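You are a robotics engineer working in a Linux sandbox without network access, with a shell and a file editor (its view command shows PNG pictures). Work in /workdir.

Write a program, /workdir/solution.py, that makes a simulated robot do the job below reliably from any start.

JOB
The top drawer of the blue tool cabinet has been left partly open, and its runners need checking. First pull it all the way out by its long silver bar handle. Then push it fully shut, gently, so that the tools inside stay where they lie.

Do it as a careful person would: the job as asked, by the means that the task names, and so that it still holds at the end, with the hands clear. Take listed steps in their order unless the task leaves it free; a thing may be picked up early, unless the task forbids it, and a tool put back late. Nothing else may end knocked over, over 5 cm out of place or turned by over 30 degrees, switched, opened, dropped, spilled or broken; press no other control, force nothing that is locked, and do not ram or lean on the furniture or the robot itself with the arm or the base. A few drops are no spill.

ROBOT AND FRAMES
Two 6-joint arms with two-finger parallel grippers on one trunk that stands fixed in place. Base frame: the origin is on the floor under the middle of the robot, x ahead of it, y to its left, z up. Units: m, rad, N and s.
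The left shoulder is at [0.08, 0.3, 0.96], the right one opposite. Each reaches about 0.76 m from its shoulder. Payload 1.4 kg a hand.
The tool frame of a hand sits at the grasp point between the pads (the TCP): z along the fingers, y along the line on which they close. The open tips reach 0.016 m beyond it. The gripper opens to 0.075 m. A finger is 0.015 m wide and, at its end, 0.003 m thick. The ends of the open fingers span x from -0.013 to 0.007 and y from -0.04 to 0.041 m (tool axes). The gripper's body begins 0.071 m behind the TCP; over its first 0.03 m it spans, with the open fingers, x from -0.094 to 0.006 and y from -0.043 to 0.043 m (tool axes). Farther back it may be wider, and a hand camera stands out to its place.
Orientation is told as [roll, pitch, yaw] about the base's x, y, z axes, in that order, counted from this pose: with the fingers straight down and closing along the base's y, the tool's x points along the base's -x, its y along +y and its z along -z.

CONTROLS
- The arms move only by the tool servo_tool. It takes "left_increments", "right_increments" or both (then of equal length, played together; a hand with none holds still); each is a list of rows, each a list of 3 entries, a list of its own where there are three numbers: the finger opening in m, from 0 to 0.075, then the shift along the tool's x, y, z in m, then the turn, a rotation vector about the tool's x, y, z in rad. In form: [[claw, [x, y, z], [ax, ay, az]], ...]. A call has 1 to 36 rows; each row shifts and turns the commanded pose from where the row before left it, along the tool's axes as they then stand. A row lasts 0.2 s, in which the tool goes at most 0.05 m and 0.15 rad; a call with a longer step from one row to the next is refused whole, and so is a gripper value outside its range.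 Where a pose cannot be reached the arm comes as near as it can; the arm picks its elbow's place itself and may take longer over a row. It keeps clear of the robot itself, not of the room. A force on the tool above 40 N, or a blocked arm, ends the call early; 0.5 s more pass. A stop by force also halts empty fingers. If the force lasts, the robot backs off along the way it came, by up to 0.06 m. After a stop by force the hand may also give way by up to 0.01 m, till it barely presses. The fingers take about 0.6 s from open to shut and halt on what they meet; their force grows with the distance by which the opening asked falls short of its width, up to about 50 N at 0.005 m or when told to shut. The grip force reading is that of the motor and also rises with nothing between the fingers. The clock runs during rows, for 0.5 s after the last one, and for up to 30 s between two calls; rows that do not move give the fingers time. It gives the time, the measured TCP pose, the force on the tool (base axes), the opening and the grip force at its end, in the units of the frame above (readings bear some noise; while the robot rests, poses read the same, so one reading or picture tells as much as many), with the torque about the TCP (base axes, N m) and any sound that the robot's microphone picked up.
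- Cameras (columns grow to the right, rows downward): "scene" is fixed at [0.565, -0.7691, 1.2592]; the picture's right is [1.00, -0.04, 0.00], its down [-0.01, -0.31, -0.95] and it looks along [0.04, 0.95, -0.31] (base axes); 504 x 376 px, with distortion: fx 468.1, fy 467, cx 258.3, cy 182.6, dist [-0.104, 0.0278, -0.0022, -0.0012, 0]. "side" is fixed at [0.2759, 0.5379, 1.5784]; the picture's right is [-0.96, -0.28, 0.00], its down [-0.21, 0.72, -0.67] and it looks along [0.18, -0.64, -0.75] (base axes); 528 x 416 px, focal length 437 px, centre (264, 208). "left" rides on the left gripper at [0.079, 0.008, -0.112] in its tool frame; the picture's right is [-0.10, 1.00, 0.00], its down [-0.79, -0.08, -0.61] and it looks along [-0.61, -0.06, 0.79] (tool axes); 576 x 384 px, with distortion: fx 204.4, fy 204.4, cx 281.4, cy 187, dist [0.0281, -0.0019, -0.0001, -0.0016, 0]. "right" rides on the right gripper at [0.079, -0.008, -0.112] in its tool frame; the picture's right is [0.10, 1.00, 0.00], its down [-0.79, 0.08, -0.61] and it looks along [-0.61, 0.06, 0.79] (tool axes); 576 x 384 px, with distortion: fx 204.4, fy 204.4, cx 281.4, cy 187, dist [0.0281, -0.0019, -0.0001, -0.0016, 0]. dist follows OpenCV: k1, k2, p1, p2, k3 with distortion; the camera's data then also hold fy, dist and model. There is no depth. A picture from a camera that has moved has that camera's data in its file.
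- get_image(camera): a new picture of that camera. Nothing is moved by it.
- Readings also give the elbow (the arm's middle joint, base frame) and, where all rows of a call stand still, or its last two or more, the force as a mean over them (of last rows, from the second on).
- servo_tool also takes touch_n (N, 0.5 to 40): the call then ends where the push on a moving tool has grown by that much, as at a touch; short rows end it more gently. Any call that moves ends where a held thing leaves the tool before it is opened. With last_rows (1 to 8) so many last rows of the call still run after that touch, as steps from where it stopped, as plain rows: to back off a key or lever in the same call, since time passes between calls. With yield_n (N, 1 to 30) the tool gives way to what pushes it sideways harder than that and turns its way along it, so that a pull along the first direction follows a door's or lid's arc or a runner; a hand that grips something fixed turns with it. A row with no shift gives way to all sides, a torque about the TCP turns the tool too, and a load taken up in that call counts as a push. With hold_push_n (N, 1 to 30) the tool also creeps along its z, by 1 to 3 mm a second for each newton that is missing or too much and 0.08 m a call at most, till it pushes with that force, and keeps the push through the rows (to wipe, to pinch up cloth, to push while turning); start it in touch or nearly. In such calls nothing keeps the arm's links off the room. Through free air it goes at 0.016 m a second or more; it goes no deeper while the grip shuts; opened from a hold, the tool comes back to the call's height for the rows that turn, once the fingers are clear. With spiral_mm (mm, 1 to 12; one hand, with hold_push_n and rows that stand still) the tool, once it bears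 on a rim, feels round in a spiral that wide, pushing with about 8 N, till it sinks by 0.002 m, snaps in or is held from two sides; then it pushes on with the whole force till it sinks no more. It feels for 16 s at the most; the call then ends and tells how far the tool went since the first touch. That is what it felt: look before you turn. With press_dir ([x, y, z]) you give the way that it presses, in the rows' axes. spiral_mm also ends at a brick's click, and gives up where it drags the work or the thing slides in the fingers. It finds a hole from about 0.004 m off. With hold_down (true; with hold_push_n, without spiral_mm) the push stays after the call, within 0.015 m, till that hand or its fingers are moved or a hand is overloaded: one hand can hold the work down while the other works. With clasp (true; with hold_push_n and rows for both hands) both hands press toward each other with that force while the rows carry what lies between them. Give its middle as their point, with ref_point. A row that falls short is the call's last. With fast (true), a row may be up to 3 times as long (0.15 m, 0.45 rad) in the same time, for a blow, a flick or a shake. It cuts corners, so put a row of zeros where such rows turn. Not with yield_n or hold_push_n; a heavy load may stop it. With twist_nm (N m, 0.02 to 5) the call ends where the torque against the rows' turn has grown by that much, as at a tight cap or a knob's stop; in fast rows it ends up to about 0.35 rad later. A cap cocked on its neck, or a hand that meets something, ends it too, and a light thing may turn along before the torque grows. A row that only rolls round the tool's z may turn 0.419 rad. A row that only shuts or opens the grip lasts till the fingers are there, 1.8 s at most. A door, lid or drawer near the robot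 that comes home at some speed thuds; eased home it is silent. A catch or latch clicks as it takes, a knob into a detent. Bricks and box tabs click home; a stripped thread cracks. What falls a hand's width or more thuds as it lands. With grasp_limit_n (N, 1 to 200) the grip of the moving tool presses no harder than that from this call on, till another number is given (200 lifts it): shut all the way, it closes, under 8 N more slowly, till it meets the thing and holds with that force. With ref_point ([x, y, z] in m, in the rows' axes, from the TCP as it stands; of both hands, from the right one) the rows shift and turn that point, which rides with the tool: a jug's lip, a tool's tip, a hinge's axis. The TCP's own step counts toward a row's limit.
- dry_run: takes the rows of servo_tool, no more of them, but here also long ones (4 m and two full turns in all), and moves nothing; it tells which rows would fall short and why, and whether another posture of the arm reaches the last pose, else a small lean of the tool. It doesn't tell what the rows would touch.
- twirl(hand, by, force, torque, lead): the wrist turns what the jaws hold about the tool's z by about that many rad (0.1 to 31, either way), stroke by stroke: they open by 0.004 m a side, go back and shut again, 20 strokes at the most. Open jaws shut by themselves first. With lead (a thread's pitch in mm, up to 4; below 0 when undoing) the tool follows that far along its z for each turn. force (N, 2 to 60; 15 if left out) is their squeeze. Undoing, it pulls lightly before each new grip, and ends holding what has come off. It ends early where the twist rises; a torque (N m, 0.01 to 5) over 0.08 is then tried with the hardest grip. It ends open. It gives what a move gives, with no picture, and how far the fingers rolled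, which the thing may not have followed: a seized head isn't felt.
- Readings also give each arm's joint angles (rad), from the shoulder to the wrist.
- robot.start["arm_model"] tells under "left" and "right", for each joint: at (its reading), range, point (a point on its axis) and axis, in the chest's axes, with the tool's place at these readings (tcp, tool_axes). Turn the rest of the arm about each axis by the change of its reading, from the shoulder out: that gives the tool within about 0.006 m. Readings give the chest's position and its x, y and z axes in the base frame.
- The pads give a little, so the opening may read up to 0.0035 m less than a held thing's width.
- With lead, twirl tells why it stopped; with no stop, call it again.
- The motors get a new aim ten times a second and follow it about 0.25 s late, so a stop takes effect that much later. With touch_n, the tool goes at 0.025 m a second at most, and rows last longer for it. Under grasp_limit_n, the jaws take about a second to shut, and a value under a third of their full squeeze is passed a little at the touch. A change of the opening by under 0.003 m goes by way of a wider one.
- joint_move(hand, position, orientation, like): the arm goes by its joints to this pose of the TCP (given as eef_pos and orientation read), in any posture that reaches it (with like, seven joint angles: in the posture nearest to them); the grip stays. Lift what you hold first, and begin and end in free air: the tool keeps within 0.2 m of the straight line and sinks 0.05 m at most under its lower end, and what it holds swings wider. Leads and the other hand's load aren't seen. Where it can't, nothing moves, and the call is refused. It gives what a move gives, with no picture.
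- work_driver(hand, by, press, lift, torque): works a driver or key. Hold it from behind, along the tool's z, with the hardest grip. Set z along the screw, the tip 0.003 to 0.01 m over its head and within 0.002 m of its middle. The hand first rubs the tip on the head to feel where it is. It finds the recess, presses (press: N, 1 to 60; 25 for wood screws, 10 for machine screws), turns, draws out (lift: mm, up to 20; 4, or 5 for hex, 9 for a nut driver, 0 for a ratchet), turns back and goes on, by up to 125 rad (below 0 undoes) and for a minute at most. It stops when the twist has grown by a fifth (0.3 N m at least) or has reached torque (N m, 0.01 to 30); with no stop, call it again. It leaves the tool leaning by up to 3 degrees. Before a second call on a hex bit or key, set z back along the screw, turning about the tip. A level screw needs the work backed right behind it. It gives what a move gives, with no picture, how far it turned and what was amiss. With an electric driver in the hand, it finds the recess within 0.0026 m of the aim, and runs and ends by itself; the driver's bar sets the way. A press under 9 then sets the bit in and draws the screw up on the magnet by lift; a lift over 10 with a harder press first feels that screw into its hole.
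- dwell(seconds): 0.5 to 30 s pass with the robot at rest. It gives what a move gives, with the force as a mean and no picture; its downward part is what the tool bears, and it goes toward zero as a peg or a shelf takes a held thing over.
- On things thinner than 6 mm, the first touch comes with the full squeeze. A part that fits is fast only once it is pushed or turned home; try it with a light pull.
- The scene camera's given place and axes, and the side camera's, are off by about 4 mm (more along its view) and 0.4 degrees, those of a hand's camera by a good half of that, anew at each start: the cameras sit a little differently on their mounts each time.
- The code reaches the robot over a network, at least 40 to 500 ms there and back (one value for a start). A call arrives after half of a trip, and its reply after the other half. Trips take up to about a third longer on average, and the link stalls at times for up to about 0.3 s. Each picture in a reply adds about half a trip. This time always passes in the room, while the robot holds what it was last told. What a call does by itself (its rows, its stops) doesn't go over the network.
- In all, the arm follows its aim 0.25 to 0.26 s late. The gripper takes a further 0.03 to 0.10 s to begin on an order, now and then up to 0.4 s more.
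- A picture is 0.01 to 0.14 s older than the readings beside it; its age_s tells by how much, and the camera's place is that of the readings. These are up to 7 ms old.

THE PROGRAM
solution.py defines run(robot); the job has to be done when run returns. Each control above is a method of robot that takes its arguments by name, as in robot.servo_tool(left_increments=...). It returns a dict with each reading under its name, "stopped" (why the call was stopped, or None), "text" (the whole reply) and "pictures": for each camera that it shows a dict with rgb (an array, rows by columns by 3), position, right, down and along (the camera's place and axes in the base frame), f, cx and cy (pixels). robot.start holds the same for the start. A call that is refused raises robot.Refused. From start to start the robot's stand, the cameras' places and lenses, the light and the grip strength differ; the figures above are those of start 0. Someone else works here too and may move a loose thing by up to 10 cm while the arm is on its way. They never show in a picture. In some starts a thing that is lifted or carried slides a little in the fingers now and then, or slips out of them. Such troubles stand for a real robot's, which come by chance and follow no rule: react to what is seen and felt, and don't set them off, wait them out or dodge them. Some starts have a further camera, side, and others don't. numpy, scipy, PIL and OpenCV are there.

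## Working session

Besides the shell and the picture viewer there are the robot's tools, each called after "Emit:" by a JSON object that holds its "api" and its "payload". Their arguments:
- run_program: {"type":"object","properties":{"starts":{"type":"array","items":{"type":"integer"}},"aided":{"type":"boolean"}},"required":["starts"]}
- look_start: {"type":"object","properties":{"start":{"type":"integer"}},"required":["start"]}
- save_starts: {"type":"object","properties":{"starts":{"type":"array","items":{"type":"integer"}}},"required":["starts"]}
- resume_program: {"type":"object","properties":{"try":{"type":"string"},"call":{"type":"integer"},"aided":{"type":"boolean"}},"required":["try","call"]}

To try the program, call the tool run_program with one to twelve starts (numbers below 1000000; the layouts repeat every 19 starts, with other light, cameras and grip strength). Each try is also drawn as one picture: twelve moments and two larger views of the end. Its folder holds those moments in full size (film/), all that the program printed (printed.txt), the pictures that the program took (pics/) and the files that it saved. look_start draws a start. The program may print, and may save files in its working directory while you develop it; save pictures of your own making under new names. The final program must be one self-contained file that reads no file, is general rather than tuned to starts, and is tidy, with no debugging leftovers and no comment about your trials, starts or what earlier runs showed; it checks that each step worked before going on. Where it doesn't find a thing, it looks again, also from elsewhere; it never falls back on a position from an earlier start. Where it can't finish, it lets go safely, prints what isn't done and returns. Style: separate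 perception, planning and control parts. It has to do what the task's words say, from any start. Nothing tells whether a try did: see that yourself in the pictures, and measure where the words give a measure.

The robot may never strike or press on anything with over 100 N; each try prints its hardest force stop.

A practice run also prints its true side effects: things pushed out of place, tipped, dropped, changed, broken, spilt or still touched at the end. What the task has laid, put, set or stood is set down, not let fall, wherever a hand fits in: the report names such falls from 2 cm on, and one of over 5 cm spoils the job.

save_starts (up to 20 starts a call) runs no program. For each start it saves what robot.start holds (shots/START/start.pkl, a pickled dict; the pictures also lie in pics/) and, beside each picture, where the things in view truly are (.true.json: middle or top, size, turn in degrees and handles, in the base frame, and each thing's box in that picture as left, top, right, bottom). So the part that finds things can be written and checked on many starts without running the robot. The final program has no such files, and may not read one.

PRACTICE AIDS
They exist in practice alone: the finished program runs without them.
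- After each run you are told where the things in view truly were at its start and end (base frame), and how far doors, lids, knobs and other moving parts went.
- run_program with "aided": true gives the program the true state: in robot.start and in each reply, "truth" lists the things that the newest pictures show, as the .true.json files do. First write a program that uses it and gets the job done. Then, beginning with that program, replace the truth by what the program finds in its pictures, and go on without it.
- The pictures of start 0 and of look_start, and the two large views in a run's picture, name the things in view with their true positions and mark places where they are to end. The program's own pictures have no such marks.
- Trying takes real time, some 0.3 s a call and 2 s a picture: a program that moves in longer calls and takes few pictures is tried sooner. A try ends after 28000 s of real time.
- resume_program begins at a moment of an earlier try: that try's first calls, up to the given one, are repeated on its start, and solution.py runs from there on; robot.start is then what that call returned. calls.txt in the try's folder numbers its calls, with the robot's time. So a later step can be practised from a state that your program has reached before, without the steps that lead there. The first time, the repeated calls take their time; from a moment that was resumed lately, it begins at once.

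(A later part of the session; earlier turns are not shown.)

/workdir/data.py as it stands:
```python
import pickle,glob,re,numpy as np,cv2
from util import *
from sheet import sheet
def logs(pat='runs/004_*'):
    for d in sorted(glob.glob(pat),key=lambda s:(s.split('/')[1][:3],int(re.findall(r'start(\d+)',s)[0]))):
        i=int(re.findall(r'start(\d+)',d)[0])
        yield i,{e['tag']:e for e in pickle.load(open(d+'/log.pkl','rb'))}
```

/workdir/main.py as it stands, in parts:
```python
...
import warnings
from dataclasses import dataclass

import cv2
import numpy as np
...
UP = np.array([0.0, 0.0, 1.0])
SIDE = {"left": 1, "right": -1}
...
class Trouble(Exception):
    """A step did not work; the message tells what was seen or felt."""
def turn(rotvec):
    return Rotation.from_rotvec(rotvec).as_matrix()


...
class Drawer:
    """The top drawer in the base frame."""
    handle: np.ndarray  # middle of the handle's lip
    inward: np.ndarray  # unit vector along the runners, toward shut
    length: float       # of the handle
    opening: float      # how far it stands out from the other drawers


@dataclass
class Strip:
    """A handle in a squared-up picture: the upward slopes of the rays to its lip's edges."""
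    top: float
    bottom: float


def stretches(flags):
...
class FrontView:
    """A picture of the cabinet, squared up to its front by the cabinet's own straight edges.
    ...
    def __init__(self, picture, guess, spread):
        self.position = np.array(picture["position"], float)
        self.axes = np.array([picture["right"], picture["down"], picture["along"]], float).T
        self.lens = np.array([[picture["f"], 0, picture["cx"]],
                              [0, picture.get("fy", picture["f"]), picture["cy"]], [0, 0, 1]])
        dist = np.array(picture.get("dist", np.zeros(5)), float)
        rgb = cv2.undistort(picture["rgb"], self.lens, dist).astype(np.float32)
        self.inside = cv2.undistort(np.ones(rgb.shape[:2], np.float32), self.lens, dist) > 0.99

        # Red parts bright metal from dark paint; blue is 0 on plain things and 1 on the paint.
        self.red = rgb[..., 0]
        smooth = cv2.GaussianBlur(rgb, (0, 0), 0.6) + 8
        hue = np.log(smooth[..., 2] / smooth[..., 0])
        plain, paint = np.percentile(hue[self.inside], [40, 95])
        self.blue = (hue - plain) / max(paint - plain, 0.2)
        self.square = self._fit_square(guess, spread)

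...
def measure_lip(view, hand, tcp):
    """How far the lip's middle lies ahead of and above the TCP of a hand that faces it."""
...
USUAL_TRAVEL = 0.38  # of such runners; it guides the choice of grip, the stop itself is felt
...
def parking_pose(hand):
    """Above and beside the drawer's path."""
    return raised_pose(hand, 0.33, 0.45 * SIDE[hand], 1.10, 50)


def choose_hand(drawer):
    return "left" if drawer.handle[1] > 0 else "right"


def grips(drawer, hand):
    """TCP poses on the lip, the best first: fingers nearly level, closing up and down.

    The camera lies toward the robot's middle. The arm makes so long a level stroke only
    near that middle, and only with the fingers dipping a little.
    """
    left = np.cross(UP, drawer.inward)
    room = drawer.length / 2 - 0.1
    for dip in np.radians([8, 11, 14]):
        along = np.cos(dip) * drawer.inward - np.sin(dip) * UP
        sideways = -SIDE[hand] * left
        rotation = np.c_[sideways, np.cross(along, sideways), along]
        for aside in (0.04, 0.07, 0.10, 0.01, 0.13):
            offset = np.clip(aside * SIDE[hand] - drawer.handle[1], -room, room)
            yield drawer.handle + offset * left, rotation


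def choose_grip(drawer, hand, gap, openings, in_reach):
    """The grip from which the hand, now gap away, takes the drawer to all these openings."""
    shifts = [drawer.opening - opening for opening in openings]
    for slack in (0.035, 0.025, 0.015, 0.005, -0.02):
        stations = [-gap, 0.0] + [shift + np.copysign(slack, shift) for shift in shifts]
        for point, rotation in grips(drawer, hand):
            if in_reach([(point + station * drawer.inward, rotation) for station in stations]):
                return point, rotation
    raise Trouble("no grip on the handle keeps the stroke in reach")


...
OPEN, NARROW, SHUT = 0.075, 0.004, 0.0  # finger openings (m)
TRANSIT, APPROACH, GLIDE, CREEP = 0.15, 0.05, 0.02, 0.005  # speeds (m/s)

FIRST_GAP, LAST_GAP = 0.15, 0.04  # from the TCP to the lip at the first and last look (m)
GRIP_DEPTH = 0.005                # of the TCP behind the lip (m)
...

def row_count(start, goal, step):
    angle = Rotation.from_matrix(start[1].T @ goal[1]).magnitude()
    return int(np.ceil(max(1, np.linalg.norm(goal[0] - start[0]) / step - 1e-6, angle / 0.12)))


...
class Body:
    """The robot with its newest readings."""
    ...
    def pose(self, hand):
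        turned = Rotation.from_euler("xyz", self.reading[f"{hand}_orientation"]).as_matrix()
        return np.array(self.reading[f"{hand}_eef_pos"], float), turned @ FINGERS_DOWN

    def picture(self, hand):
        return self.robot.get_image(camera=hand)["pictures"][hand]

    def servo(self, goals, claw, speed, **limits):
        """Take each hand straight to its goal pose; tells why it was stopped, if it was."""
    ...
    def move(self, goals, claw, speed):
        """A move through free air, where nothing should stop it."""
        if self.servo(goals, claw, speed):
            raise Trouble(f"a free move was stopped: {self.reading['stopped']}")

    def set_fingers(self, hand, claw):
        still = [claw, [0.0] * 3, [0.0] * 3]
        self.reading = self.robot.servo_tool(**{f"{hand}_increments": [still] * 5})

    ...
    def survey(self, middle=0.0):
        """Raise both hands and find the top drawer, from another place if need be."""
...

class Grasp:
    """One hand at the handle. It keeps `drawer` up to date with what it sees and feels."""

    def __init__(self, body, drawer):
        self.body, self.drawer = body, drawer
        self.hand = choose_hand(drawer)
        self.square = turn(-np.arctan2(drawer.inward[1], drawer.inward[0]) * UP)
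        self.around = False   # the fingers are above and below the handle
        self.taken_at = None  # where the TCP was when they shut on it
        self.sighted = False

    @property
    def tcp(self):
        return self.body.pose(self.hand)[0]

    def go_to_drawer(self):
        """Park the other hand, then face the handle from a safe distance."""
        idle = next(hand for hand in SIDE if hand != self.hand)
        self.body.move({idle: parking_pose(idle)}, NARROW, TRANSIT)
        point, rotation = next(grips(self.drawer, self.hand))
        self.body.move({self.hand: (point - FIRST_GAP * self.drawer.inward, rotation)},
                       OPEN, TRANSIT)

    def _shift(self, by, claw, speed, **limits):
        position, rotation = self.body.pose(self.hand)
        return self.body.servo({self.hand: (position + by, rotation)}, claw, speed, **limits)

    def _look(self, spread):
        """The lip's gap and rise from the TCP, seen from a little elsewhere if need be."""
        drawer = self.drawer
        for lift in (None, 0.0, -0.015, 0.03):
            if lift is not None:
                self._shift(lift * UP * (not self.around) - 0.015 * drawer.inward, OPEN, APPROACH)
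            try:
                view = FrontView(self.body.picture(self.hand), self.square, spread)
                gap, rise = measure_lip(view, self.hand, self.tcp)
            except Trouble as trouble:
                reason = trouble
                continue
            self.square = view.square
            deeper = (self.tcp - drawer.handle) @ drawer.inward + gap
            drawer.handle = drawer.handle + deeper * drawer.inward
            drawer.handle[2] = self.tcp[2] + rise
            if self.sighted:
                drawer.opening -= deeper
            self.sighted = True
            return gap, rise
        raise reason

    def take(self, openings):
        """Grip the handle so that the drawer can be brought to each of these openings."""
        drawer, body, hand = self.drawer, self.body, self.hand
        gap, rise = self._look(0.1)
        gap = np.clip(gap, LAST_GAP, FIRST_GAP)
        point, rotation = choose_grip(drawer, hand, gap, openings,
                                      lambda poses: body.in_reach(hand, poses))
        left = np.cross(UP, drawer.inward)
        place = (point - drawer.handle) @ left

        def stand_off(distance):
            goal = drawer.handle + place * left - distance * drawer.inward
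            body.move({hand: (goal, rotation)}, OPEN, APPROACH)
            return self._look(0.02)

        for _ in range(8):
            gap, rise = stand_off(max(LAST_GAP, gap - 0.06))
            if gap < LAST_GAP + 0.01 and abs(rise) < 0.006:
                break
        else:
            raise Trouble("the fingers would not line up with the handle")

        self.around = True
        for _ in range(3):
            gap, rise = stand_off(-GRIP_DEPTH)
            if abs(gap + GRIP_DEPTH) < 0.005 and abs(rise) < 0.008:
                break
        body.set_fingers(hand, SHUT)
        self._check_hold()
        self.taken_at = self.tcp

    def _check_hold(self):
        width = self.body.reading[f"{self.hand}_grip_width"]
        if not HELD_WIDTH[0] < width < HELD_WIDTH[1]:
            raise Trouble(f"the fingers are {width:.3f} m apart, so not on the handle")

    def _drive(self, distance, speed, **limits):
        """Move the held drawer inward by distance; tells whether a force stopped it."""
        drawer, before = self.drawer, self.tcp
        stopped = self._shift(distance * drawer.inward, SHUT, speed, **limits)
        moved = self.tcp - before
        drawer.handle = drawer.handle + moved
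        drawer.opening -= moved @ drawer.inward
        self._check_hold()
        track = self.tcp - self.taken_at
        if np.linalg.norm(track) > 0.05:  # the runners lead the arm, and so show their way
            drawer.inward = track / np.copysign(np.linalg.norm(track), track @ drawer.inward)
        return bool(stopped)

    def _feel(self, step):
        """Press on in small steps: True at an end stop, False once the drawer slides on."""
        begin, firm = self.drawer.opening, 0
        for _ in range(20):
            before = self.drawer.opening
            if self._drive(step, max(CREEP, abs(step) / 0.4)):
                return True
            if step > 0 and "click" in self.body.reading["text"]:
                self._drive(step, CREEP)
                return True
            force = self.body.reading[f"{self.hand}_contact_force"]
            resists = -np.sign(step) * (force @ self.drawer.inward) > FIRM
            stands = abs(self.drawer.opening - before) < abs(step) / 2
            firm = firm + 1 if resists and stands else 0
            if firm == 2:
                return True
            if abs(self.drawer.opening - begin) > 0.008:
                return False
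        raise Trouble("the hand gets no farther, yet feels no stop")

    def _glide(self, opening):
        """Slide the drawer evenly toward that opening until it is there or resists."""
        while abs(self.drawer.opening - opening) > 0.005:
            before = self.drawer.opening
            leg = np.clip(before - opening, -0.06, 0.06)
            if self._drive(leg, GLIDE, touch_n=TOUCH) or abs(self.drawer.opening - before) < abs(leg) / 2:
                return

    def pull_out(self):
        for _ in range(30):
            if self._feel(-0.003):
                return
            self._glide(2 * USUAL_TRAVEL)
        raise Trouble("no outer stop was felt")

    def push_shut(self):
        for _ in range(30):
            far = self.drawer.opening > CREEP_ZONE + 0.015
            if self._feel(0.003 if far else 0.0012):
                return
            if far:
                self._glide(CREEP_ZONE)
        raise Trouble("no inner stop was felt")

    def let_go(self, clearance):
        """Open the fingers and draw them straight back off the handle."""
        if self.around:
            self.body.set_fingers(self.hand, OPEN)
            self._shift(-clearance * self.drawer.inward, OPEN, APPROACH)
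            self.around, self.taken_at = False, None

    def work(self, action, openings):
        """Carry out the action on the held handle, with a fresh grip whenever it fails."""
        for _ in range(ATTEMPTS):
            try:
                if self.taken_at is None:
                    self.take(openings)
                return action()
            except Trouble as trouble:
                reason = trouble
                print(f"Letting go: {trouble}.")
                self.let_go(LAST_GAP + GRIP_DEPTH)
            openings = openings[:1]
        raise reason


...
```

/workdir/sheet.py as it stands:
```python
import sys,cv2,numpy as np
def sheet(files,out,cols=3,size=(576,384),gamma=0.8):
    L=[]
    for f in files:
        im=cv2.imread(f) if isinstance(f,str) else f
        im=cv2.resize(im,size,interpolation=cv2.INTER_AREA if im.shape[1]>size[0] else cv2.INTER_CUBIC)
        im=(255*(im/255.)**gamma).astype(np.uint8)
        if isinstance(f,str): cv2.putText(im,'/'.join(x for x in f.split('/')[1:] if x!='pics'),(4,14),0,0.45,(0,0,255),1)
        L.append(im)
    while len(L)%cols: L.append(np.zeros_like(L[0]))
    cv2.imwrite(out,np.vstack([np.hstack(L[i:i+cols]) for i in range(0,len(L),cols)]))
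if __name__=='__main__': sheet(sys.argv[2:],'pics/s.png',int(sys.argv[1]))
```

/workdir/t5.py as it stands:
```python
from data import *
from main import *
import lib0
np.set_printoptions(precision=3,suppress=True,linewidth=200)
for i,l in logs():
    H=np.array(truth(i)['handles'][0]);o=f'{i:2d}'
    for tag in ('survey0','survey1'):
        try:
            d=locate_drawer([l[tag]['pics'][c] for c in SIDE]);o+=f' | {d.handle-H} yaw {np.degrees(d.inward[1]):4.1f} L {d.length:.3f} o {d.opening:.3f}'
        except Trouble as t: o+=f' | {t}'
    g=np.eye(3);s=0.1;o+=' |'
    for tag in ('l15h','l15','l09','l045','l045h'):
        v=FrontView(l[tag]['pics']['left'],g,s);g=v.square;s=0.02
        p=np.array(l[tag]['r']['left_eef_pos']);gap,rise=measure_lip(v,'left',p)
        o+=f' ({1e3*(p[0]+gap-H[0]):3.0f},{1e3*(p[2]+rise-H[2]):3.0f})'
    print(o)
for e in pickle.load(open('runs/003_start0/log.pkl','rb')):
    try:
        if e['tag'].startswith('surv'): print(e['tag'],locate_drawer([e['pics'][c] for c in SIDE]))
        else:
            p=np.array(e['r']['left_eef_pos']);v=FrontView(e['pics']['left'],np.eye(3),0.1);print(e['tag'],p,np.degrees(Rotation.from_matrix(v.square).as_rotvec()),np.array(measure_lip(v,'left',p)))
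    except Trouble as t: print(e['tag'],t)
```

View /workdir/runs/006_start1/film.png

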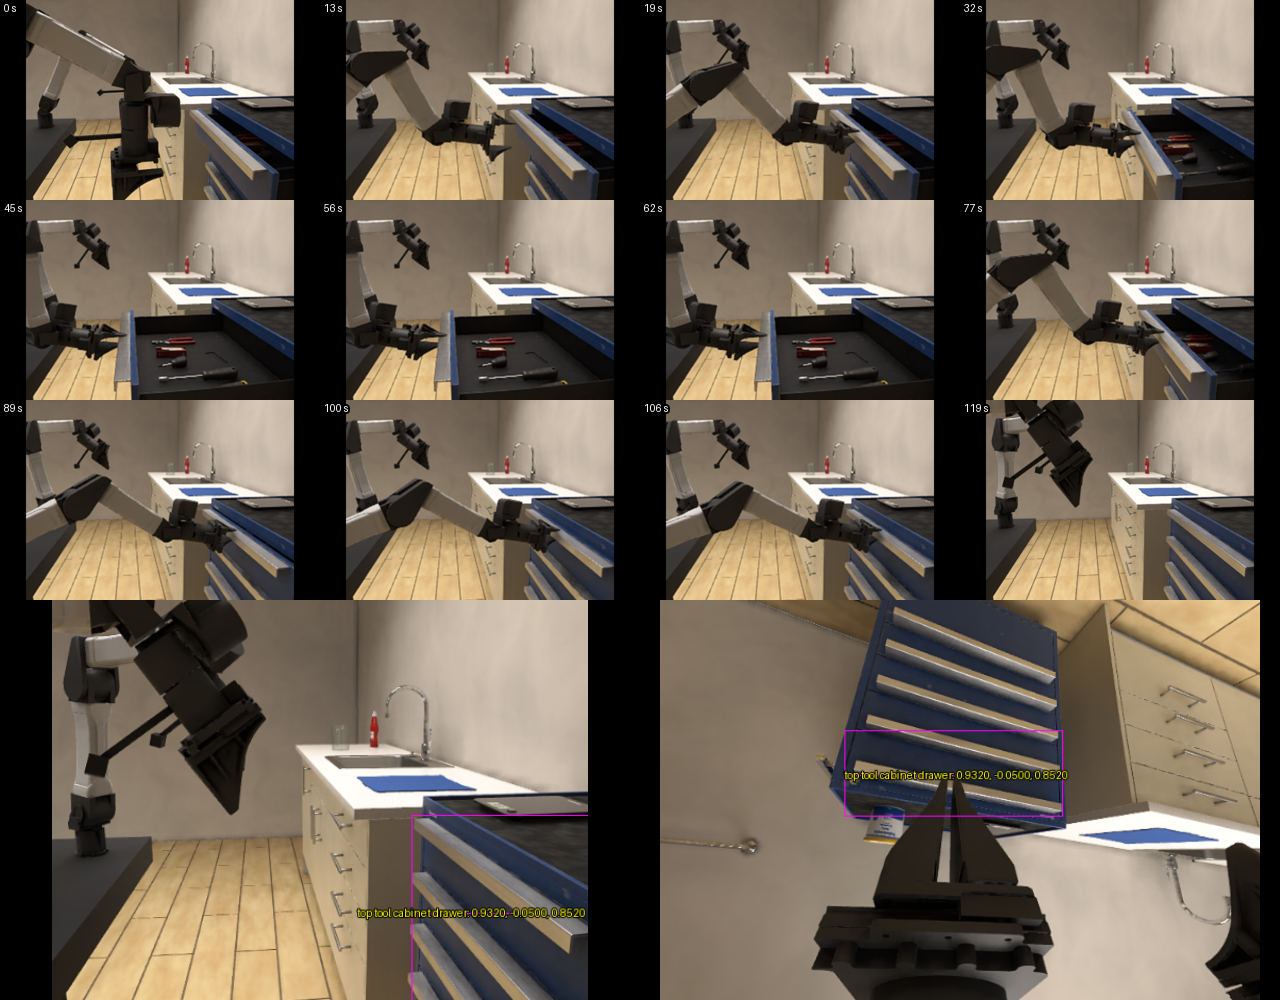

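```bash
cd /workdir && python3 - <<'E'
s=open('main.py').read()
head=s[:s.index('class Grasp:')]
head=head.replace("        # Red parts bright metal from dark paint; blue is 0 on plain things and 1 on the paint.\n",
"        # In red, metal is bright and paint is dark; blue is 0 on plain things, 1 on the paint.\n")
head=head.replace('''def choose_grip(drawer, hand, gap, openings, in_reach):
    """The grip from which the hand, now gap away, takes the drawer to all these openings."""
    shifts = [drawer.opening - opening for opening in openings]
    for slack in (0.035, 0.025, 0.015, 0.005, -0.02):
        stations = [-gap, 0.0] + [shift + np.copysign(slack, shift) for shift in shifts]
''','''def choose_grip(drawer, hand, openings, in_reach):
    """The grip that takes the drawer to all these openings with the most reach to spare."""
    shifts = [drawer.opening - opening for opening in openings]
    for spare in (0.035, 0.025, 0.015, 0.005, -0.02):
        stations = [0.0] + [shift + spare * np.sign(shift) for shift in shifts]
''')
head=head.replace('''    left = np.cross(UP, drawer.inward)
    room = drawer.length / 2 - 0.1
    for dip in np.radians([8, 11, 14]):
        along = np.cos(dip) * drawer.inward - np.sin(dip) * UP
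        sideways = -SIDE[hand] * left
        rotation = np.c_[sideways, np.cross(along, sideways), along]
        for aside in (0.04, 0.07, 0.10, 0.01, 0.13):
            offset = np.clip(aside * SIDE[hand] - drawer.handle[1], -room, room)
            yield drawer.handle + offset * left, rotation
''','''    room = drawer.length / 2 - 0.1
    for dip in np.radians([8, 11, 14]):
        along = np.cos(dip) * np.cross(drawer.left, UP) - np.sin(dip) * UP
        sideways = -SIDE[hand] * drawer.left
        rotation = np.c_[sideways, np.cross(along, sideways), along]
        for aside in (0.04, 0.07, 0.10, 0.01, 0.13):
            offset = np.clip(aside * SIDE[hand] - drawer.handle[1], -room, room)
            yield drawer.handle + offset * drawer.left, rotation
''')
head=head.replace('''    opening: float      # how far it stands out from the other drawers
''','''    opening: float      # how far it stands out from the other drawers

    @property
    def heading(self):
        return np.arctan2(self.inward[1], self.inward[0])

    @property
    def left(self):
        return np.array([-np.sin(self.heading), np.cos(self.heading), 0.0])
''')
a=head.index('FIRST_GAP, LAST_GAP =');b=head.index('def row_count')
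head=head[:a]+'''FIRST_GAP, LAST_GAP = 0.15, 0.04  # from the TCP to the lip, at the first and last halt (m)
GRIP_DEPTH = 0.005                # of the TCP behind the lip (m)
HELD_WIDTH = (0.015, 0.04)        # finger openings that mean the handle is held (m)
LEG = 0.06                        # longest glide between two checks of the hold (m)
COARSE, FINE = 0.003, 0.0012      # steps in feeling for the outer and the stiff inner stop (m)
CREEP_ZONE = 0.02                 # last part of the way home, made in fine steps (m)
TOUCH, FIRM = 12.0, 22.0          # rise in force that ends a glide; force at a stop (N)
FLUSH = 0.004                     # a drawer seen to stand out less than this is shut (m)
RETRY_LIFTS = (0.0, -0.02, 0.04, -0.02)  # changes of height between attempts at the handle (m)
PUSHES = 3


'''+head[b:]
tail='''class Grasp:
    """One hand at the handle. It keeps `drawer` up to date with what it sees and feels."""

    def __init__(self, body, drawer):
        self.body, self.drawer = body, drawer
        self.hand = choose_hand(drawer)
        self.square = None    # the squaring rotation of this hand's newest picture
        self.around = False   # whether the fingers are above and below the handle
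        self.taken_at = None  # where the TCP was when they shut on it

    @property
    def tcp(self):
        return self.body.pose(self.hand)[0]

    def _shift(self, by, claw, speed, **limits):
        position, rotation = self.body.pose(self.hand)
        return self.body.servo({self.hand: (position + by, rotation)}, claw, speed, **limits)

    def face_handle(self):
        """Park the other hand, then point this one at the handle from a safe distance."""
        idle = next(hand for hand in SIDE if hand != self.hand)
        self.body.move({idle: parking_pose(idle)}, NARROW, TRANSIT)
        point, rotation = next(grips(self.drawer, self.hand))
        self.body.move({self.hand: (point - FIRST_GAP * self.drawer.inward, rotation)},
                       OPEN, TRANSIT)

    def _look(self, spread):
        """Sight the lip, which puts right the hand's error; gives its gap and rise."""
        drawer, first = self.drawer, self.square is None
        guess = turn(-drawer.heading * UP) if first else self.square
        view = FrontView(self.body.picture(self.hand), guess, spread)
        gap, rise = measure_lip(view, self.hand, self.tcp)
        self.square = view.square
        deeper = (self.tcp - drawer.handle) @ drawer.inward + gap
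        drawer.handle = drawer.handle + deeper * drawer.inward
        drawer.handle[2] = self.tcp[2] + rise
        if not first:
            drawer.opening -= deeper
        return gap, rise

    def _take(self, openings):
        """Close in by sight and grip the handle where the arm can reach these openings."""
        drawer, body, hand = self.drawer, self.body, self.hand
        gap, rise = self._look(0.1)
        point, rotation = choose_grip(drawer, hand, openings, partial(body.in_reach, hand))
        place = (point - drawer.handle) @ drawer.left

        def halt_at(distance):
            goal = drawer.handle + place * drawer.left - distance * drawer.inward
            body.move({hand: (goal, rotation)}, OPEN, APPROACH)
            return self._look(0.02)

        for _ in range(8):
            gap, rise = halt_at(max(LAST_GAP, gap - 0.06))
            if gap < LAST_GAP + 0.01 and abs(rise) < 0.006:
                break
        else:
            raise Trouble("the fingers would not line up with the handle")

        self.around = True
        for _ in range(4):
            gap, rise = halt_at(-GRIP_DEPTH)
            if abs(gap + GRIP_DEPTH) < 0.005 and abs(rise) < 0.008:
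                break
        else:
            raise Trouble("the handle would not come to lie between the pads")

        body.set_fingers(hand, SHUT)
        self._check_hold()
        self.taken_at = self.tcp

    def _check_hold(self):
        width = self.body.reading[f"{self.hand}_grip_width"]
        if not HELD_WIDTH[0] < width < HELD_WIDTH[1]:
            raise Trouble(f"the fingers are {width:.3f} m apart, so not on the handle")

    def _drive(self, distance, speed, **limits):
        """Move the held drawer inward; gives the share of that way made, and any stop."""
        drawer, before = self.drawer, self.tcp
        stopped = self._shift(distance * drawer.inward, SHUT, speed, **limits)
        made = (self.tcp - before) @ drawer.inward
        drawer.handle = drawer.handle + self.tcp - before
        drawer.opening -= made
        self._check_hold()
        track = self.tcp - self.taken_at
        if np.linalg.norm(track) > 0.05:  # the runners lead the soft arm and so show their way
            drawer.inward = track / np.linalg.norm(track) * np.sign(track @ drawer.inward)
        return made / distance, bool(stopped)

    def _feel(self, step):
        """Press on in small steps: True at an end stop, False once the drawer slides on.

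        Joint friction shows in the force, so a stop counts only when it is felt twice.
        """
        progress, firm, jolts = 0.0, 0, 0
        for _ in range(25):
            share, stopped = self._drive(step, CREEP)
            if step > 0 and "click" in self.body.reading["text"]:
                self._drive(FINE, CREEP)  # the catch takes just short of home
                return True
            force = self.body.reading[f"{self.hand}_contact_force"] @ self.drawer.inward
            firm = firm + 1 if -np.sign(step) * force > FIRM and share < 0.5 else 0
            jolts += stopped
            if firm + jolts >= 2:
                return True
            progress += share * abs(step)
            if progress > 0.008:
                return False
        raise Trouble("the hand gets no farther, yet feels no stop")

    def _glide(self, opening):
        """Slide the drawer evenly toward that opening, till it is there or resists."""
        while abs(self.drawer.opening - opening) > 0.005:
            leg = np.clip(self.drawer.opening - opening, -LEG, LEG)
            share, stopped = self._drive(leg, GLIDE, touch_n=TOUCH)
            if stopped or share < 0.5:
                return

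    def _pull(self):
        for _ in range(30):
            if self._feel(-COARSE):
                if self.drawer.opening < USUAL_TRAVEL / 2:
                    raise Trouble(f"the drawer sticks {self.drawer.opening:.2f} m out")
                return
            self._glide(2 * USUAL_TRAVEL)
        raise Trouble("no outer stop was felt")

    def _push(self):
        for _ in range(30):
            far = self.drawer.opening > CREEP_ZONE + 0.015
            if self._feel(COARSE if far else FINE):
                return
            if far:
                self._glide(CREEP_ZONE)
        raise Trouble("no inner stop was felt")

    def _persist(self, action, openings):
        """Do the action on the held handle; after a failure, step back and grip afresh."""
        for attempt, lift in enumerate(RETRY_LIFTS):
            try:
                if attempt:
                    self.let_go(LAST_GAP)
                    self._shift(lift * UP - 0.01 * self.drawer.inward, OPEN, APPROACH)
                if self.taken_at is None:
                    self._take(openings[:1] if attempt else openings)
                return action()
            except Trouble as trouble:
                reason = trouble
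                print(f"Setback: {trouble}.")
        raise reason

    def pull_out(self):
        self._persist(self._pull, [USUAL_TRAVEL, 0.0])

    def push_shut(self):
        self._persist(self._push, [0.0])

    def let_go(self, gap):
        """Open the fingers and draw them straight back off the handle."""
        if self.around:
            self.body.set_fingers(self.hand, OPEN)
            self._shift(-(gap + GRIP_DEPTH) * self.drawer.inward, OPEN, APPROACH)
            self.around, self.taken_at = False, None


def run(robot):
    body, grasp = Body(robot), None
    undone = "pulling the drawer right out and shutting it"
    try:
        grasp = Grasp(body, body.survey())
        grasp.face_handle()
        grasp.pull_out()
        print(f"The drawer is out at its stop, about {grasp.drawer.opening:.2f} m.")

        undone = "shutting the drawer and seeing it shut"
        for push in range(PUSHES):
            if push:
                grasp.face_handle()
            grasp.push_shut()
            grasp.let_go(FIRST_GAP)
            grasp = Grasp(body, body.survey(grasp.drawer.handle[1]))
            if grasp.drawer.opening < FLUSH:
                print("The drawer is shut, flush with the others, and the hands are clear.")
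                return
        raise Trouble(f"it still stands out by {grasp.drawer.opening:.3f} m")
    except (Trouble, robot.Refused) as trouble:
        if grasp:
            grasp.let_go(2 * LAST_GAP)
        print(f"Not done: {undone}, as {trouble}.")
'''
head=head.replace("from dataclasses import dataclass\n","from dataclasses import dataclass\nfrom functools import partial\n")
head=head.replace("0.15, 0.05, 0.02, 0.005  # speeds","0.15, 0.05, 0.02, 0.0075  # speeds")
open('main.py','w').write(head+tail)
E
cat > faults.py <<'E'


_run2 = run
def run(robot):
    # injected faults, for testing the recovery only
    import inspect
    real_servo, real_image = robot.servo_tool, robot.get_image
    state = dict(img=0, glide=0, push=0, fine=0, slipped_out=False, clicked=False)
    class R:
        start = robot.start; Refused = robot.Refused; dry_run = staticmethod(robot.dry_run)
        def get_image(s, **k):
            r = real_image(**k); state['img'] += 1
            if state['img'] in BLANK:
                p = r['pictures'][k['camera']]; p['rgb'] = np.full_like(p['rgb'], 90)
            return r
        def servo_tool(s, **k):
            names = [f.function for f in inspect.stack(0)[:12]]
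            key = 'right_increments'
            slip = False
            if '_glide' in names and '_pull' in names:
                state['glide'] += 1; slip = state['glide'] == 2
            if '_push' in names:
                state['push'] += 1; slip = state['push'] == 6
            if slip:
                z = [0., 0., 0.]
                real_servo(**{key: [[0.045, z, z]] * 3 + [[0.045, [0, 0.0007, -0.005], z]] * 6})
                return real_servo(**{key: [[0., z, z]] * 4})
            r = real_servo(**k)
            if '_feel' in names and '_push' in names and len(k[key]) == 1:
                state['fine'] += 1
                if state['fine'] == 14: r['text'] += '\nheard: click (injected)'
            return r
    _run2(R())
BLANK = (1, 3, 7, 8)
E
cat main.py devwrap.py faults.py > solution.py; python3 t5.py | tail -12
```

```text
17 | [ 0.026  0.01  -0.01 ] yaw  1.9 L 0.601 o 0.068 | [ 0.026  0.011 -0.011] yaw  1.6 L 0.603 o 0.069 | ( -9,  4) ( -6,  3) ( -2,  4) ( -3,  5) ( -4,  6)
18 | [ 0.031  0.001 -0.011] yaw  1.4 L 0.601 o 0.069 | [ 0.027  0.002 -0.012] yaw  1.2 L 0.598 o 0.069 | ( -5, 11) (  0, 10) ( -0, 11) ( -2, 11) ( -2, 12)
survey25 Drawer(handle=array([ 0.655, -0.09 ,  0.91 ]), inward=array([1.   , 0.027, 0.   ]), length=np.float64(0.5751099923725408), opening=np.float64(0.06310001571431662))
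survey33 Drawer(handle=array([ 0.657, -0.092,  0.909]), inward=array([1.   , 0.025, 0.   ]), length=np.float64(0.5767037210650122), opening=np.float64(0.06371447350174754))
survey42 a handle runs out of the picture
pre [0.606 0.018 0.932] [4.26  2.689 0.342] [ 0.033 -0.   ]
in [0.65  0.019 0.932] [4.158 2.55  0.269] [-0.011  0.001]
shut [0.651 0.019 0.935] [3.891 2.653 0.228] [-0.013 -0.002]
out [0.443 0.015 0.934] [4.966 1.88  0.492] [-0.013 -0.002]
home [0.73  0.019 0.937] [3.769 3.15  0.53 ] [-0.013 -0.002]
back [0.583 0.019 0.928] [4.415 2.568 0.459] [0.138 0.006]
survey33 Drawer(handle=array([ 0.717, -0.088,  0.916]), inward=array([0.999, 0.032, 0.   ]), length=np.float64(0.5726513705524034), opening=np.float64(-0.00033116089676783793))
```

Emit:
{"api": "run_program", "payload": {"starts": [4,6,17], "aided": true}}

```text
start 4: the program ran to its end; ended at 189 s after 144 calls; force stops 0; side effects: none; picture: runs/007_start4/film.png
truly, at the start (base frame, m): top tool cabinet drawer middle [0.852, -0.05, 0.852], slid to 0.08 (shut 0.0, open 0.375)
truly, at the end (base frame, m): top tool cabinet drawer middle [0.932, -0.05, 0.852], slid to 0.0002 (shut 0.0, open 0.375)
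truly, parts that move: top tool cabinet drawer slides from 0 (shut) to 375 (open) mm: 80 at the start, 0.1 to 375 on the way, 0.2 at the end; kitchen scale tare button slides from 0 (shut) to 2 (open) mm: -0 at the start, -0 to -0 on the way, -0 at the end; second tool cabinet drawer slides from 0 (shut) to 375 (open) mm: 0 at the start, 0 to 0 on the way, 0 at the end; third tool cabinet drawer slides from 0 (shut) to 375 (open) mm: 0 at the start, 0 to 0 on the way, 0 at the end
Setback: the fingers are 0.000 m apart, so not on the handle.
The drawer is out at its stop, about 0.37 m.
Setback: the fingers are 0.000 m apart, so not on the handle.
The drawer is shut, flush with the others, and the hands are clear.

start 6: the program ran to its end; ended at 25 s after 18 calls; force stops 0; side effects: none; picture: runs/007_start6/film.png
truly, at the start (base frame, m): top tool cabinet drawer middle [0.802, -0.1, 0.852], slid to 0.08 (shut 0.0, open 0.375)
truly, at the end (base frame, m): top tool cabinet drawer middle [0.802, -0.1, 0.852], slid to 0.08 (shut 0.0, open 0.375)
truly, parts that move: top tool cabinet drawer slides from 0 (shut) to 375 (open) mm: 80 at the start, 80 to 80 on the way, 80 at the end
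Not done: pulling the drawer right out and shutting it, as the top drawer was not found (a handle runs out of the picture).

start 17: the program ran to its end; ended at 178 s after 137 calls; force stops 0; side effects: none; picture: runs/007_start17/film.png
truly, at the start (base frame, m): top tool cabinet drawer middle [0.802, -0.05, 0.852], slid to 0.08 (shut 0.0, open 0.375)
truly, at the end (base frame, m): top tool cabinet drawer middle [0.881, -0.05, 0.852], slid to 0.0006 (shut 0.0, open 0.375)
truly, parts that move: top tool cabinet drawer slides from 0 (shut) to 375 (open) mm: 80 at the start, 0.5 to 375 on the way, 0.6 at the end; second tool cabinet drawer slides from 0 (shut) to 375 (open) mm: 0 at the start, 0 to 0 on the way, 0 at the end; third tool cabinet drawer slides from 0 (shut) to 375 (open) mm: 0 at the start, 0 to 0 on the way, 0 at the end
Setback: no blue cabinet is in view.
Setback: no blue cabinet is in view.
Setback: the fingers are 0.000 m apart, so not on the handle.
The drawer is out at its stop, about 0.36 m.
Setback: the fingers are 0.001 m apart, so not on the handle.
The drawer is shut, flush with the others, and the hands are clear.
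```

```bash
cd /workdir && cut -c1-200 runs/007_start6/out.txt; echo; grep -v '_feel' runs/007_start4/out.txt | cut -c1-190; echo;  grep -v '_feel' runs/007_start17/out.txt | cut -c1-190 | head -14; grep -B3 -A2 click runs/007_start17/out.txt | cut -c1-190; python3 sheet.py 4 runs/007_start6/pics/*.png
```

```text
   2.5 survey r n=8 d=0.2360 [0.3989, -0.1503, 1.0634] F [-3.0, -3.2, -5.2] w 0.0039 q [1.53 0.99 0.23] [0.08] []
    locate_drawer TROUBLE no blue cabinet is in view
   5.7 survey r n=4 d=0.0937 [0.3507, -0.229, 1.0763] F [1.2, 1.8, 1.1] w 0.0039 q [1.83 0.92 0.08] [0.08] []
    locate_drawer TROUBLE no blue cabinet is in view
   9.3 survey r n=6 d=0.1591 [0.3475, -0.0721, 1.0686] F [-2.6, -4.9, -4.0] w 0.0039 q [1.59 0.96 0.48] [0.08] []
    locate_drawer TROUBLE a handle runs out of the picture
  14.1 survey r n=10 d=0.2798 [0.3795, -0.3483, 1.0711] F [-1.6, 2.4, -3.9] w 0.0039 q [ 1.67  1.02 -0.32] [0.08] []
    locate_drawer TROUBLE no blue cabinet is in view
  19.2 survey r n=14 d=0.3983 [0.3794, 0.0488, 1.0761] F [0.7, -0.4, -0.4] w 0.0039 q [0.7  1.34 0.63] [0.08] []
    locate_drawer TROUBLE a handle runs out of the picture
  23.3 survey r n=7 d=0.2049 [0.3286, -0.1479, 1.0689] F [2.8, 3.3, 3.3] w 0.0039 q [1.89 0.85 0.35] [0.08] []
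    locate_drawer TROUBLE a handle runs out of the picture

   2.3 survey r n=8 d=0.2337 [0.398, -0.1503, 1.061] F [3.5, 0.8, 1.0] w 0.0039 q [1.54 0.99 0.23] [0.08] []
    locate_drawer TROUBLE no blue cabinet is in view
   4.2 survey r n=4 d=0.0935 [0.3518, -0.2303, 1.0784] F [2.5, 2.0, 3.5] w 0.0039 q [1.82 0.93 0.07] [0.08] []
    locate_drawer TROUBLE no blue cabinet is in view
   6.4 survey r n=6 d=0.1605 [0.3472, -0.0701, 1.069] F [-3.6, -6.0, -6.3] w 0.0039 q [1.57 0.97 0.48] [0.08] []
    locate_drawer TROUBLE the two cameras disagree about the top drawer
   9.8 survey r n=10 d=0.2818 [0.3784, -0.3496, 1.0677] F [-3.1, 1.8, -3.1] w 0.0039 q [ 1.69  1.01 -0.32] [0.08] []
    locate_drawer TROUBLE no blue cabinet is in view
  13.9 survey r n=14 d=0.3996 [0.3786, 0.0506, 1.0769] F [1.5, 2.1, 2.2] w 0.0039 q [0.67 1.36 0.63] [0.08] []
    locate_drawer Drawer(handle=array([ 0.703 , -0.0484,  0.9124]), inward=array([ 1.    , -0.0098,  0.    ]), length=np.float64(0.5728163764452175), opening=np.float64(0.06392321291650102))
  16.0 face_handle l n=4 d=0.1166 [0.333, 0.4502, 1.0976] F [-0.9, -3.8, -6.0] w 0.0044 q [ 1.7   1.05 -0.71] [0.08] []
  19.8 face_handle r n=16 d=0.2546 [0.5501, -0.0392, 0.9082] F [-3.9, -2.5, 0.6] w 0.0749 q [ 2.15 -1.09  1.66] [0.08] []
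    measure_lip [0.1546 0.0073]
   dry ['right hand would fall short: row 17 (row 17: the arm is stretched; short by 0.009 m and 0.0 rad; no clear post']
   dry ['every row is in reach']
    choose_grip (array([ 0.7044, -0.07  ,  0.9155]), array([[ 0.0098,  0.1392,  0.9902],       [ 1.    , -0.0014, -0.0097],       [ 0.    ,  0.9903, -0.1392]]))
  22.4 pull_out/_persist/_take/halt_at r n=7 d=0.0672 [0.6097, -0.071, 0.9233] F [0.1, 0.4, -0.4] w 0.0749 q [ 1.97 -1.02  1.65] [0.08] []
    measure_lip [ 0.0899 -0.0085]
  24.5 pull_out/_persist/_take/halt_at r n=6 d=0.0507 [0.6587, -0.0692, 0.9138] F [-4.9, -1.4, 2.6] w 0.0749 q [ 1.73 -0.88  1.64] [0.08] []
    measure_lip [0.0401 0.0018]
  26.6 pull_out/_persist/_take/halt_at r n=5 d=0.0451 [0.7059, -0.0707, 0.9148] F [-9.9, -2.5, 2.3] w 0.0749 q [ 1.46 -0.74  1.63] [0.08] []
    measure_lip [-0.0075 -0.0003]
  29.0 pull_out/_persist/_take/set_fingers r n=5 d=0.0000 [0.7058, -0.0701, 0.9159] F [-6.0, -1.7, 0.3] w 0.0262 q [ 1.46 -0.75  1.66] [0.08] []
  37.6 _persist/_pull/_glide/_drive r n=15 d=0.0600 [0.6353, -0.0683, 0.9161] F [12.6, 5.3, -3.8] w 0.0256 q [ 1.85 -1.    1.66] [0.1488] []
  42.0 _persist/_pull/_glide/_drive r n=15 d=0.0600 [0.6025, -0.0693, 0.913] F [3.4, 1.1, -2.4] w 0.0 q [ 2.   -0.99  1.64] [0.149] []
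  44.0 pull_out/_persist/let_go/set_fingers r n=5 d=0.0000 [0.6025, -0.0695, 0.9136] F [4.0, 1.7, -2.4] w 0.0751 q [ 2.   -0.99  1.64] [0.149] []
  45.7 pull_out/_persist/let_go r n=5 d=0.0450 [0.5575, -0.0675, 0.9117] F [5.5, 2.8, -2.9] w 0.0751 q [ 2.19 -1.08  1.64] [0.149] []
  46.9 pull_out/_persist r n=3 d=0.0223 [0.5485, -0.0681, 0.9044] F [1.6, -0.4, 1.4] w 0.0751 q [ 2.22 -1.17  1.64] [0.149] []
    measure_lip [0.0827 0.0106]
   dry ['every row is in reach']
    choose_grip (array([ 0.6319, -0.04  ,  0.915 ]), array([[ 0.0255,  0.1391,  0.9899],       [ 0.9997, -0.0036, -0.0253],       [ 0.    ,  0.9903, -0.1392]]))
  49.1 pull_out/_persist/_take/halt_at r n=6 d=0.0534 [0.59, -0.0409, 0.9153] F [-3.1, -3.8, 0.1] w 0.0751 q [ 1.98 -1.02  1.66] [0.149] []
    measure_lip [0.0383 0.0002]
  51.0 pull_out/_persist/_take/halt_at r n=5 d=0.0433 [0.634, -0.0376, 0.9164] F [-4.9, -2.3, 2.0] w 0.0751 q [ 1.77 -0.89  1.66] [0.149] []
    measure_lip [-0.0043 -0.0009]
  53.4 pull_out/_persist/_take/set_fingers r n=5 d=0.0000 [0.6347, -0.037, 0.9162] F [-4.0, -2.0, 0.3] w 0.0262 q [ 1.77 -0.9   1.68] [0.1489] []
  62.0 _persist/_pull/_glide/_drive r n=15 d=0.0600 [0.5669, -0.0357, 0.9159] F [8.3, 2.4, -0.6] w 0.0254 q [ 2.07 -1.09  1.7 ] [0.215] []
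  65.6 _persist/_pull/_glide/_drive r n=15 d=0.0600 [0.505, -0.0357, 0.9159] F [6.4, 0.2, -1.5] w 0.0255 q [ 2.3  -1.2   1.72] [0.2766] []
  69.2 _persist/_pull/_glide/_drive r n=15 d=0.0600 [0.4451, -0.0362, 0.916] F [6.0, 0.6, -1.6] w 0.0258 q [ 2.49 -1.25  1.76] [0.3362] []
  72.4 _persist/_pull/_glide/_drive r n=15 d=0.0600 [0.4065, -0.0371, 0.9162] F [0.7, 0.2, -0.1] w 0.0261 q [ 2.6  -1.27  1.8 ] [0.375] ['stopped in row 13 (right hand): the force on the too
  91.8 push_shut/_persist/let_go/set_fingers r n=5 d=0.0000 [0.3689, -0.0349, 0.9233] F [0.8, 1.1, -2.4] w 0.0749 q [ 2.68 -1.2   1.85] [0.375] []
  93.4 push_shut/_persist/let_go r n=5 d=0.0450 [0.3233, -0.0339, 0.9237] F [1.6, 1.4, -1.0] w 0.0749 q [ 2.76 -1.12  1.96] [0.375] []
  94.6 push_shut/_persist r n=3 d=0.0223 [0.3117, -0.0343, 0.9052] F [-0.2, -0.5, 4.9] w 0.0749 q [ 2.77 -1.18  2.  ] [0.375] []
    measure_lip [0.0911 0.0127]
   dry ['right hand would fall short: row 9 (row 9: the arm is stretched; short by 0.008 m and 0.0 rad; no clear postur']
   dry ['every row is in reach']
    choose_grip (array([ 0.4029, -0.07  ,  0.9179]), array([[ 0.    ,  0.1392,  0.9903],       [ 1.    , -0.    ,  0.    ],       [ 0.    ,  0.9903, -0.1392]]))
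  97.1 push_shut/_persist/_take/halt_at r n=7 d=0.0637 [0.363, -0.0704, 0.9181] F [0.4, 2.6, -4.6] w 0.0749 q [ 2.83 -1.4   1.77] [0.375] []
    measure_lip [ 0.0417 -0.0025]
  99.0 push_shut/_persist/_take/halt_at r n=5 d=0.0467 [0.4102, -0.0706, 0.9185] F [-2.8, -0.7, 3.8] w 0.0749 q [ 2.72 -1.4   1.7 ] [0.375] []
    measure_lip [-0.0055 -0.004 ]
 101.4 push_shut/_persist/_take/set_fingers r n=5 d=0.0000 [0.4101, -0.0708, 0.9151] F [-2.2, -0.9, -0.3] w 0.0265 q [ 2.72 -1.39  1.74] [0.375] []
 111.1 _persist/_push/_glide/_drive r n=15 d=0.0600 [0.4809, -0.0707, 0.9148] F [-6.6, -2.8, -2.7] w 0.0264 q [ 2.49 -1.28  1.71] [0.3049] []
 114.7 _persist/_push/_glide/_drive r n=15 d=0.0600 [0.5419, -0.0706, 0.9151] F [-8.0, -2.5, -3.6] w 0.0264 q [ 2.26 -1.16  1.69] [0.2439] []
 118.3 _persist/_push/_glide/_drive r n=15 d=0.0600 [0.6035, -0.0699, 0.9152] F [-10.8, -4.5, -0.7] w 0.0262 q [ 2.   -1.03  1.68] [0.1823] []
 121.9 _persist/_push/_glide/_drive r n=15 d=0.0600 [0.6674, -0.0695, 0.9155] F [-10.6, -3.7, -0.5] w 0.0262 q [ 1.69 -0.87  1.66] [0.1182] []
 124.0 _persist/_push/_glide/_drive r n=15 d=0.0600 [0.689, -0.0684, 0.9165] F [5.3, 1.9, -0.7] w 0.0259 q [ 1.57 -0.82  1.67] [0.0958] ['stopped in row 7 (right hand): the force on the tool
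 132.4 _persist/_push/_glide/_drive r n=14 d=0.0552 [0.7557, -0.0691, 0.9165] F [-12.7, -3.4, -0.2] w 0.0259 q [ 1.1  -0.58  1.66] [0.0296] []
 146.5 <module>/let_go/set_fingers r n=5 d=0.0000 [0.7749, -0.0683, 0.9163] F [-6.5, -2.3, 0.5] w 0.0748 q [ 0.91 -0.47  1.66] [0.0104] []
 150.4 let_go r n=16 d=0.1550 [0.6221, -0.07, 0.9062] F [4.1, 0.8, -2.2] w 0.0748 q [ 1.91 -0.98  1.66] [0.0104] []
 154.3 survey r n=16 d=0.2868 [0.3964, -0.1939, 1.0704] F [-0.4, -1.1, -1.9] w 0.0036 q [1.61 0.96 0.14] [0.0104] []
    locate_drawer Drawer(handle=array([ 0.7686, -0.0541,  0.9162]), inward=array([ 0.9999, -0.0124,  0.    ]), length=np.float64(0.582738495773763), opening=np.float64(0.01086621865912654))
 158.0 face_handle l n=12 d=0.3490 [0.3311, 0.4489, 1.098] F [0.3, -1.2, -1.5] w 0.0044 q [ 1.71  1.04 -0.71] [0.0104] []
 161.6 face_handle r n=15 d=0.2919 [0.6174, -0.0424, 0.9212] F [-5.6, -3.6, 4.1] w 0.0747 q [ 1.87 -0.93  1.63] [0.0104] []
    measure_lip [ 0.1536 -0.0055]
   dry ['right hand would fall short: row 4 (row 4: the arm is stretched; short by 0.023 m and 0.0 rad; no clear postur']
   dry ['right hand would fall short: row 4 (row 4: the arm is stretched; short by 0.012 m and 0.0 rad; no clear postur']
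   dry ['every row is in reach']
    choose_grip (array([ 0.7703, -0.1   ,  0.9157]), array([[ 0.0124,  0.1392,  0.9902],       [ 0.9999, -0.0017, -0.0123],       [ 0.    ,  0.9903, -0.1392]]))
 164.7 push_shut/_persist/_take/halt_at r n=9 d=0.0821 [0.6757, -0.0946, 0.9212] F [-4.4, -0.2, 2.5] w 0.0747 q [ 1.7  -0.89  1.63] [0.0104] []
    measure_lip [ 0.0945 -0.0063]
 166.8 push_shut/_persist/_take/halt_at r n=6 d=0.0550 [0.7318, -0.099, 0.9157] F [-8.4, -2.2, 3.7] w 0.0747 q [ 1.36 -0.69  1.62] [0.0104] []
    measure_lip [0.0357 0.0002]
 168.8 push_shut/_persist/_take/halt_at r n=5 d=0.0407 [0.7719, -0.1008, 0.9161] F [-15.0, -3.2, 3.6] w 0.0747 q [ 1.04 -0.52  1.61] [0.0104] []
    measure_lip [-0.0041 -0.001 ]
 171.1 push_shut/_persist/_take/set_fingers r n=5 d=0.0000 [0.7723, -0.1009, 0.9163] F [-6.3, -1.1, 1.5] w 0.0261 q [ 1.03 -0.52  1.64] [0.0102] []
 180.6 <module>/let_go/set_fingers r n=5 d=0.0000 [0.7826, -0.1009, 0.9129] F [-6.1, -2.8, 1.9] w 0.0748 q [ 0.93 -0.47  1.62] [0.0001] []
 184.4 let_go r n=16 d=0.1550 [0.6288, -0.0998, 0.8997] F [4.5, 1.9, -1.8] w 0.0748 q [ 1.94 -0.99  1.62] [0.0002] []
 188.0 survey r n=15 d=0.2906 [0.3971, -0.199, 1.0699] F [4.4, 0.4, 1.9] w 0.0036 q [1.62 0.96 0.12] [0.0002] []
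    locate_drawer Drawer(handle=array([ 0.7817, -0.0532,  0.9155]), inward=array([ 0.9999, -0.0139,  0.    ]), length=np.float64(0.5846494536361172), opening=np.float64(0.0002216172878840932

   2.3 survey r n=8 d=0.2352 [0.3991, -0.1517, 1.0621] F [-0.4, -2.1, -2.7] w 0.0041 q [1.54 0.99 0.23] [0.08] []
    locate_drawer TROUBLE no blue cabinet is in view
   4.1 survey r n=4 d=0.0927 [0.3536, -0.2274, 1.0743] F [2.6, 1.4, 4.1] w 0.0041 q [1.83 0.92 0.07] [0.08] []
    locate_drawer TROUBLE no blue cabinet is in view
   6.2 survey r n=6 d=0.1575 [0.3483, -0.0745, 1.0708] F [-2.4, -4.5, -4.1] w 0.0041 q [1.57 0.98 0.48] [0.08] []
    locate_drawer Drawer(handle=array([ 0.6781, -0.0396,  0.9016]), inward=array([0.9992, 0.0395, 0.    ]), length=np.float64(0.6033726697516187), opening=np.float64(0.07071167533769414))
   9.2 face_handle l n=8 d=0.2242 [0.3272, 0.4511, 1.099] F [-1.7, -5.4, -4.6] w 0.0039 q [ 1.71  1.06 -0.74] [0.08] []
  12.9 face_handle r n=15 d=0.2440 [0.5286, -0.045, 0.9054] F [-2.2, -2.4, 0.3] w 0.0749 q [ 2.26 -1.2   1.65] [0.08] []
  14.2 pull_out/_persist r n=3 d=0.0224 [0.5212, -0.0454, 0.8878] F [0.2, 0.5, 4.1] w 0.0749 q [ 2.28 -1.28  1.65] [0.08] []
  16.0 pull_out/_persist r n=5 d=0.0412 [0.5106, -0.0468, 0.9214] F [2.1, 1.6, -4.1] w 0.0749 q [ 2.33 -1.18  1.65] [0.08] []
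    measure_lip [ 0.1455 -0.0218]
   dry ['every row is in reach']
    choose_grip (array([ 0.6559, -0.04  ,  0.8996]), array([[-0.0395,  0.1391,  0.9895],       [ 0.9992,  0.0055,  0.0391],       [ 0.    ,  0.9903, -0.1392]]))
  18.4 pull_out/_persist/_take/halt_at r n=7 d=0.0639 [0.5666, -0.0423, 0.9073] F [-5.4, -2.0, 2.5] w 0.0749 q [ 2.1  -1.13  1.65] [0.08] []
 128.8 _persist/_push/_feel/_drive r n=1 d=0.0012 [0.7271, -0.043, 0.8994] F [-10.2, -4.5, 3.0] w 0.0247 q [ 1.23 -0.68  1.61] [0.0205] []
 129.5 _persist/_push/_feel/_drive r n=1 d=0.0012 [0.7279, -0.0432, 0.8998] F [-12.4, -5.9, 2.1] w 0.0247 q [ 1.23 -0.68  1.61] [0.02] []
 130.3 _persist/_push/_feel/_drive r n=1 d=0.0012 [0.7299, -0.0431, 0.8998] F [-10.0, -4.8, 1.5] w 0.0247 q [ 1.21 -0.67  1.61] [0.0179] []
 131.1 _persist/_push/_feel/_drive r n=1 d=0.0012 [0.7299, -0.0431, 0.8999] F [-10.6, -3.8, 1.3] w 0.0247 q [ 1.21 -0.67  1.61] [0.0179] ['heard: click (injected)']
 131.9 _persist/_push/_feel/_drive r n=1 d=0.0012 [0.7311, -0.0428, 0.8999] F [-10.2, -3.7, 1.5] w 0.0247 q [ 1.2  -0.67  1.61] [0.0164] []
 133.9 <module>/let_go/set_fingers r n=5 d=0.0000 [0.731, -0.0411, 0.8977] F [-6.2, -2.8, 2.4] w 0.0749 q [ 1.2  -0.65  1.63] [0.0164] []
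--
 165.5 _persist/_push/_feel/_drive r n=1 d=0.0012 [0.7431, -0.0395, 0.9002] F [-5.8, -1.6, 0.8] w 0.0248 q [ 1.11 -0.6   1.61] [0.0048] []
 166.3 _persist/_push/_feel/_drive r n=1 d=0.0012 [0.7455, -0.0396, 0.9001] F [-9.8, -4.4, 1.8] w 0.0248 q [ 1.09 -0.59  1.61] [0.0024] []
 167.1 _persist/_push/_feel/_drive r n=1 d=0.0012 [0.7461, -0.0398, 0.9002] F [-7.1, -2.4, -0.5] w 0.0248 q [ 1.08 -0.59  1.61] [0.002] []
 167.9 _persist/_push/_feel/_drive r n=1 d=0.0012 [0.7477, -0.0398, 0.9002] F [-9.2, -2.9, 0.8] w 0.0248 q [ 1.07 -0.58  1.61] [0.0005] ['heard: click']
 168.7 _persist/_push/_feel/_drive r n=1 d=0.0012 [0.7477, -0.0398, 0.9003] F [-8.4, -2.5, 1.8] w 0.0248 q [ 1.07 -0.58  1.61] [0.0005] []
 170.7 <module>/let_go/set_fingers r n=5 d=0.0000 [0.7483, -0.0394, 0.898] F [-2.7, -0.1, 0.6] w 0.0745 q [ 1.05 -0.55  1.61] [0.0005] []
```

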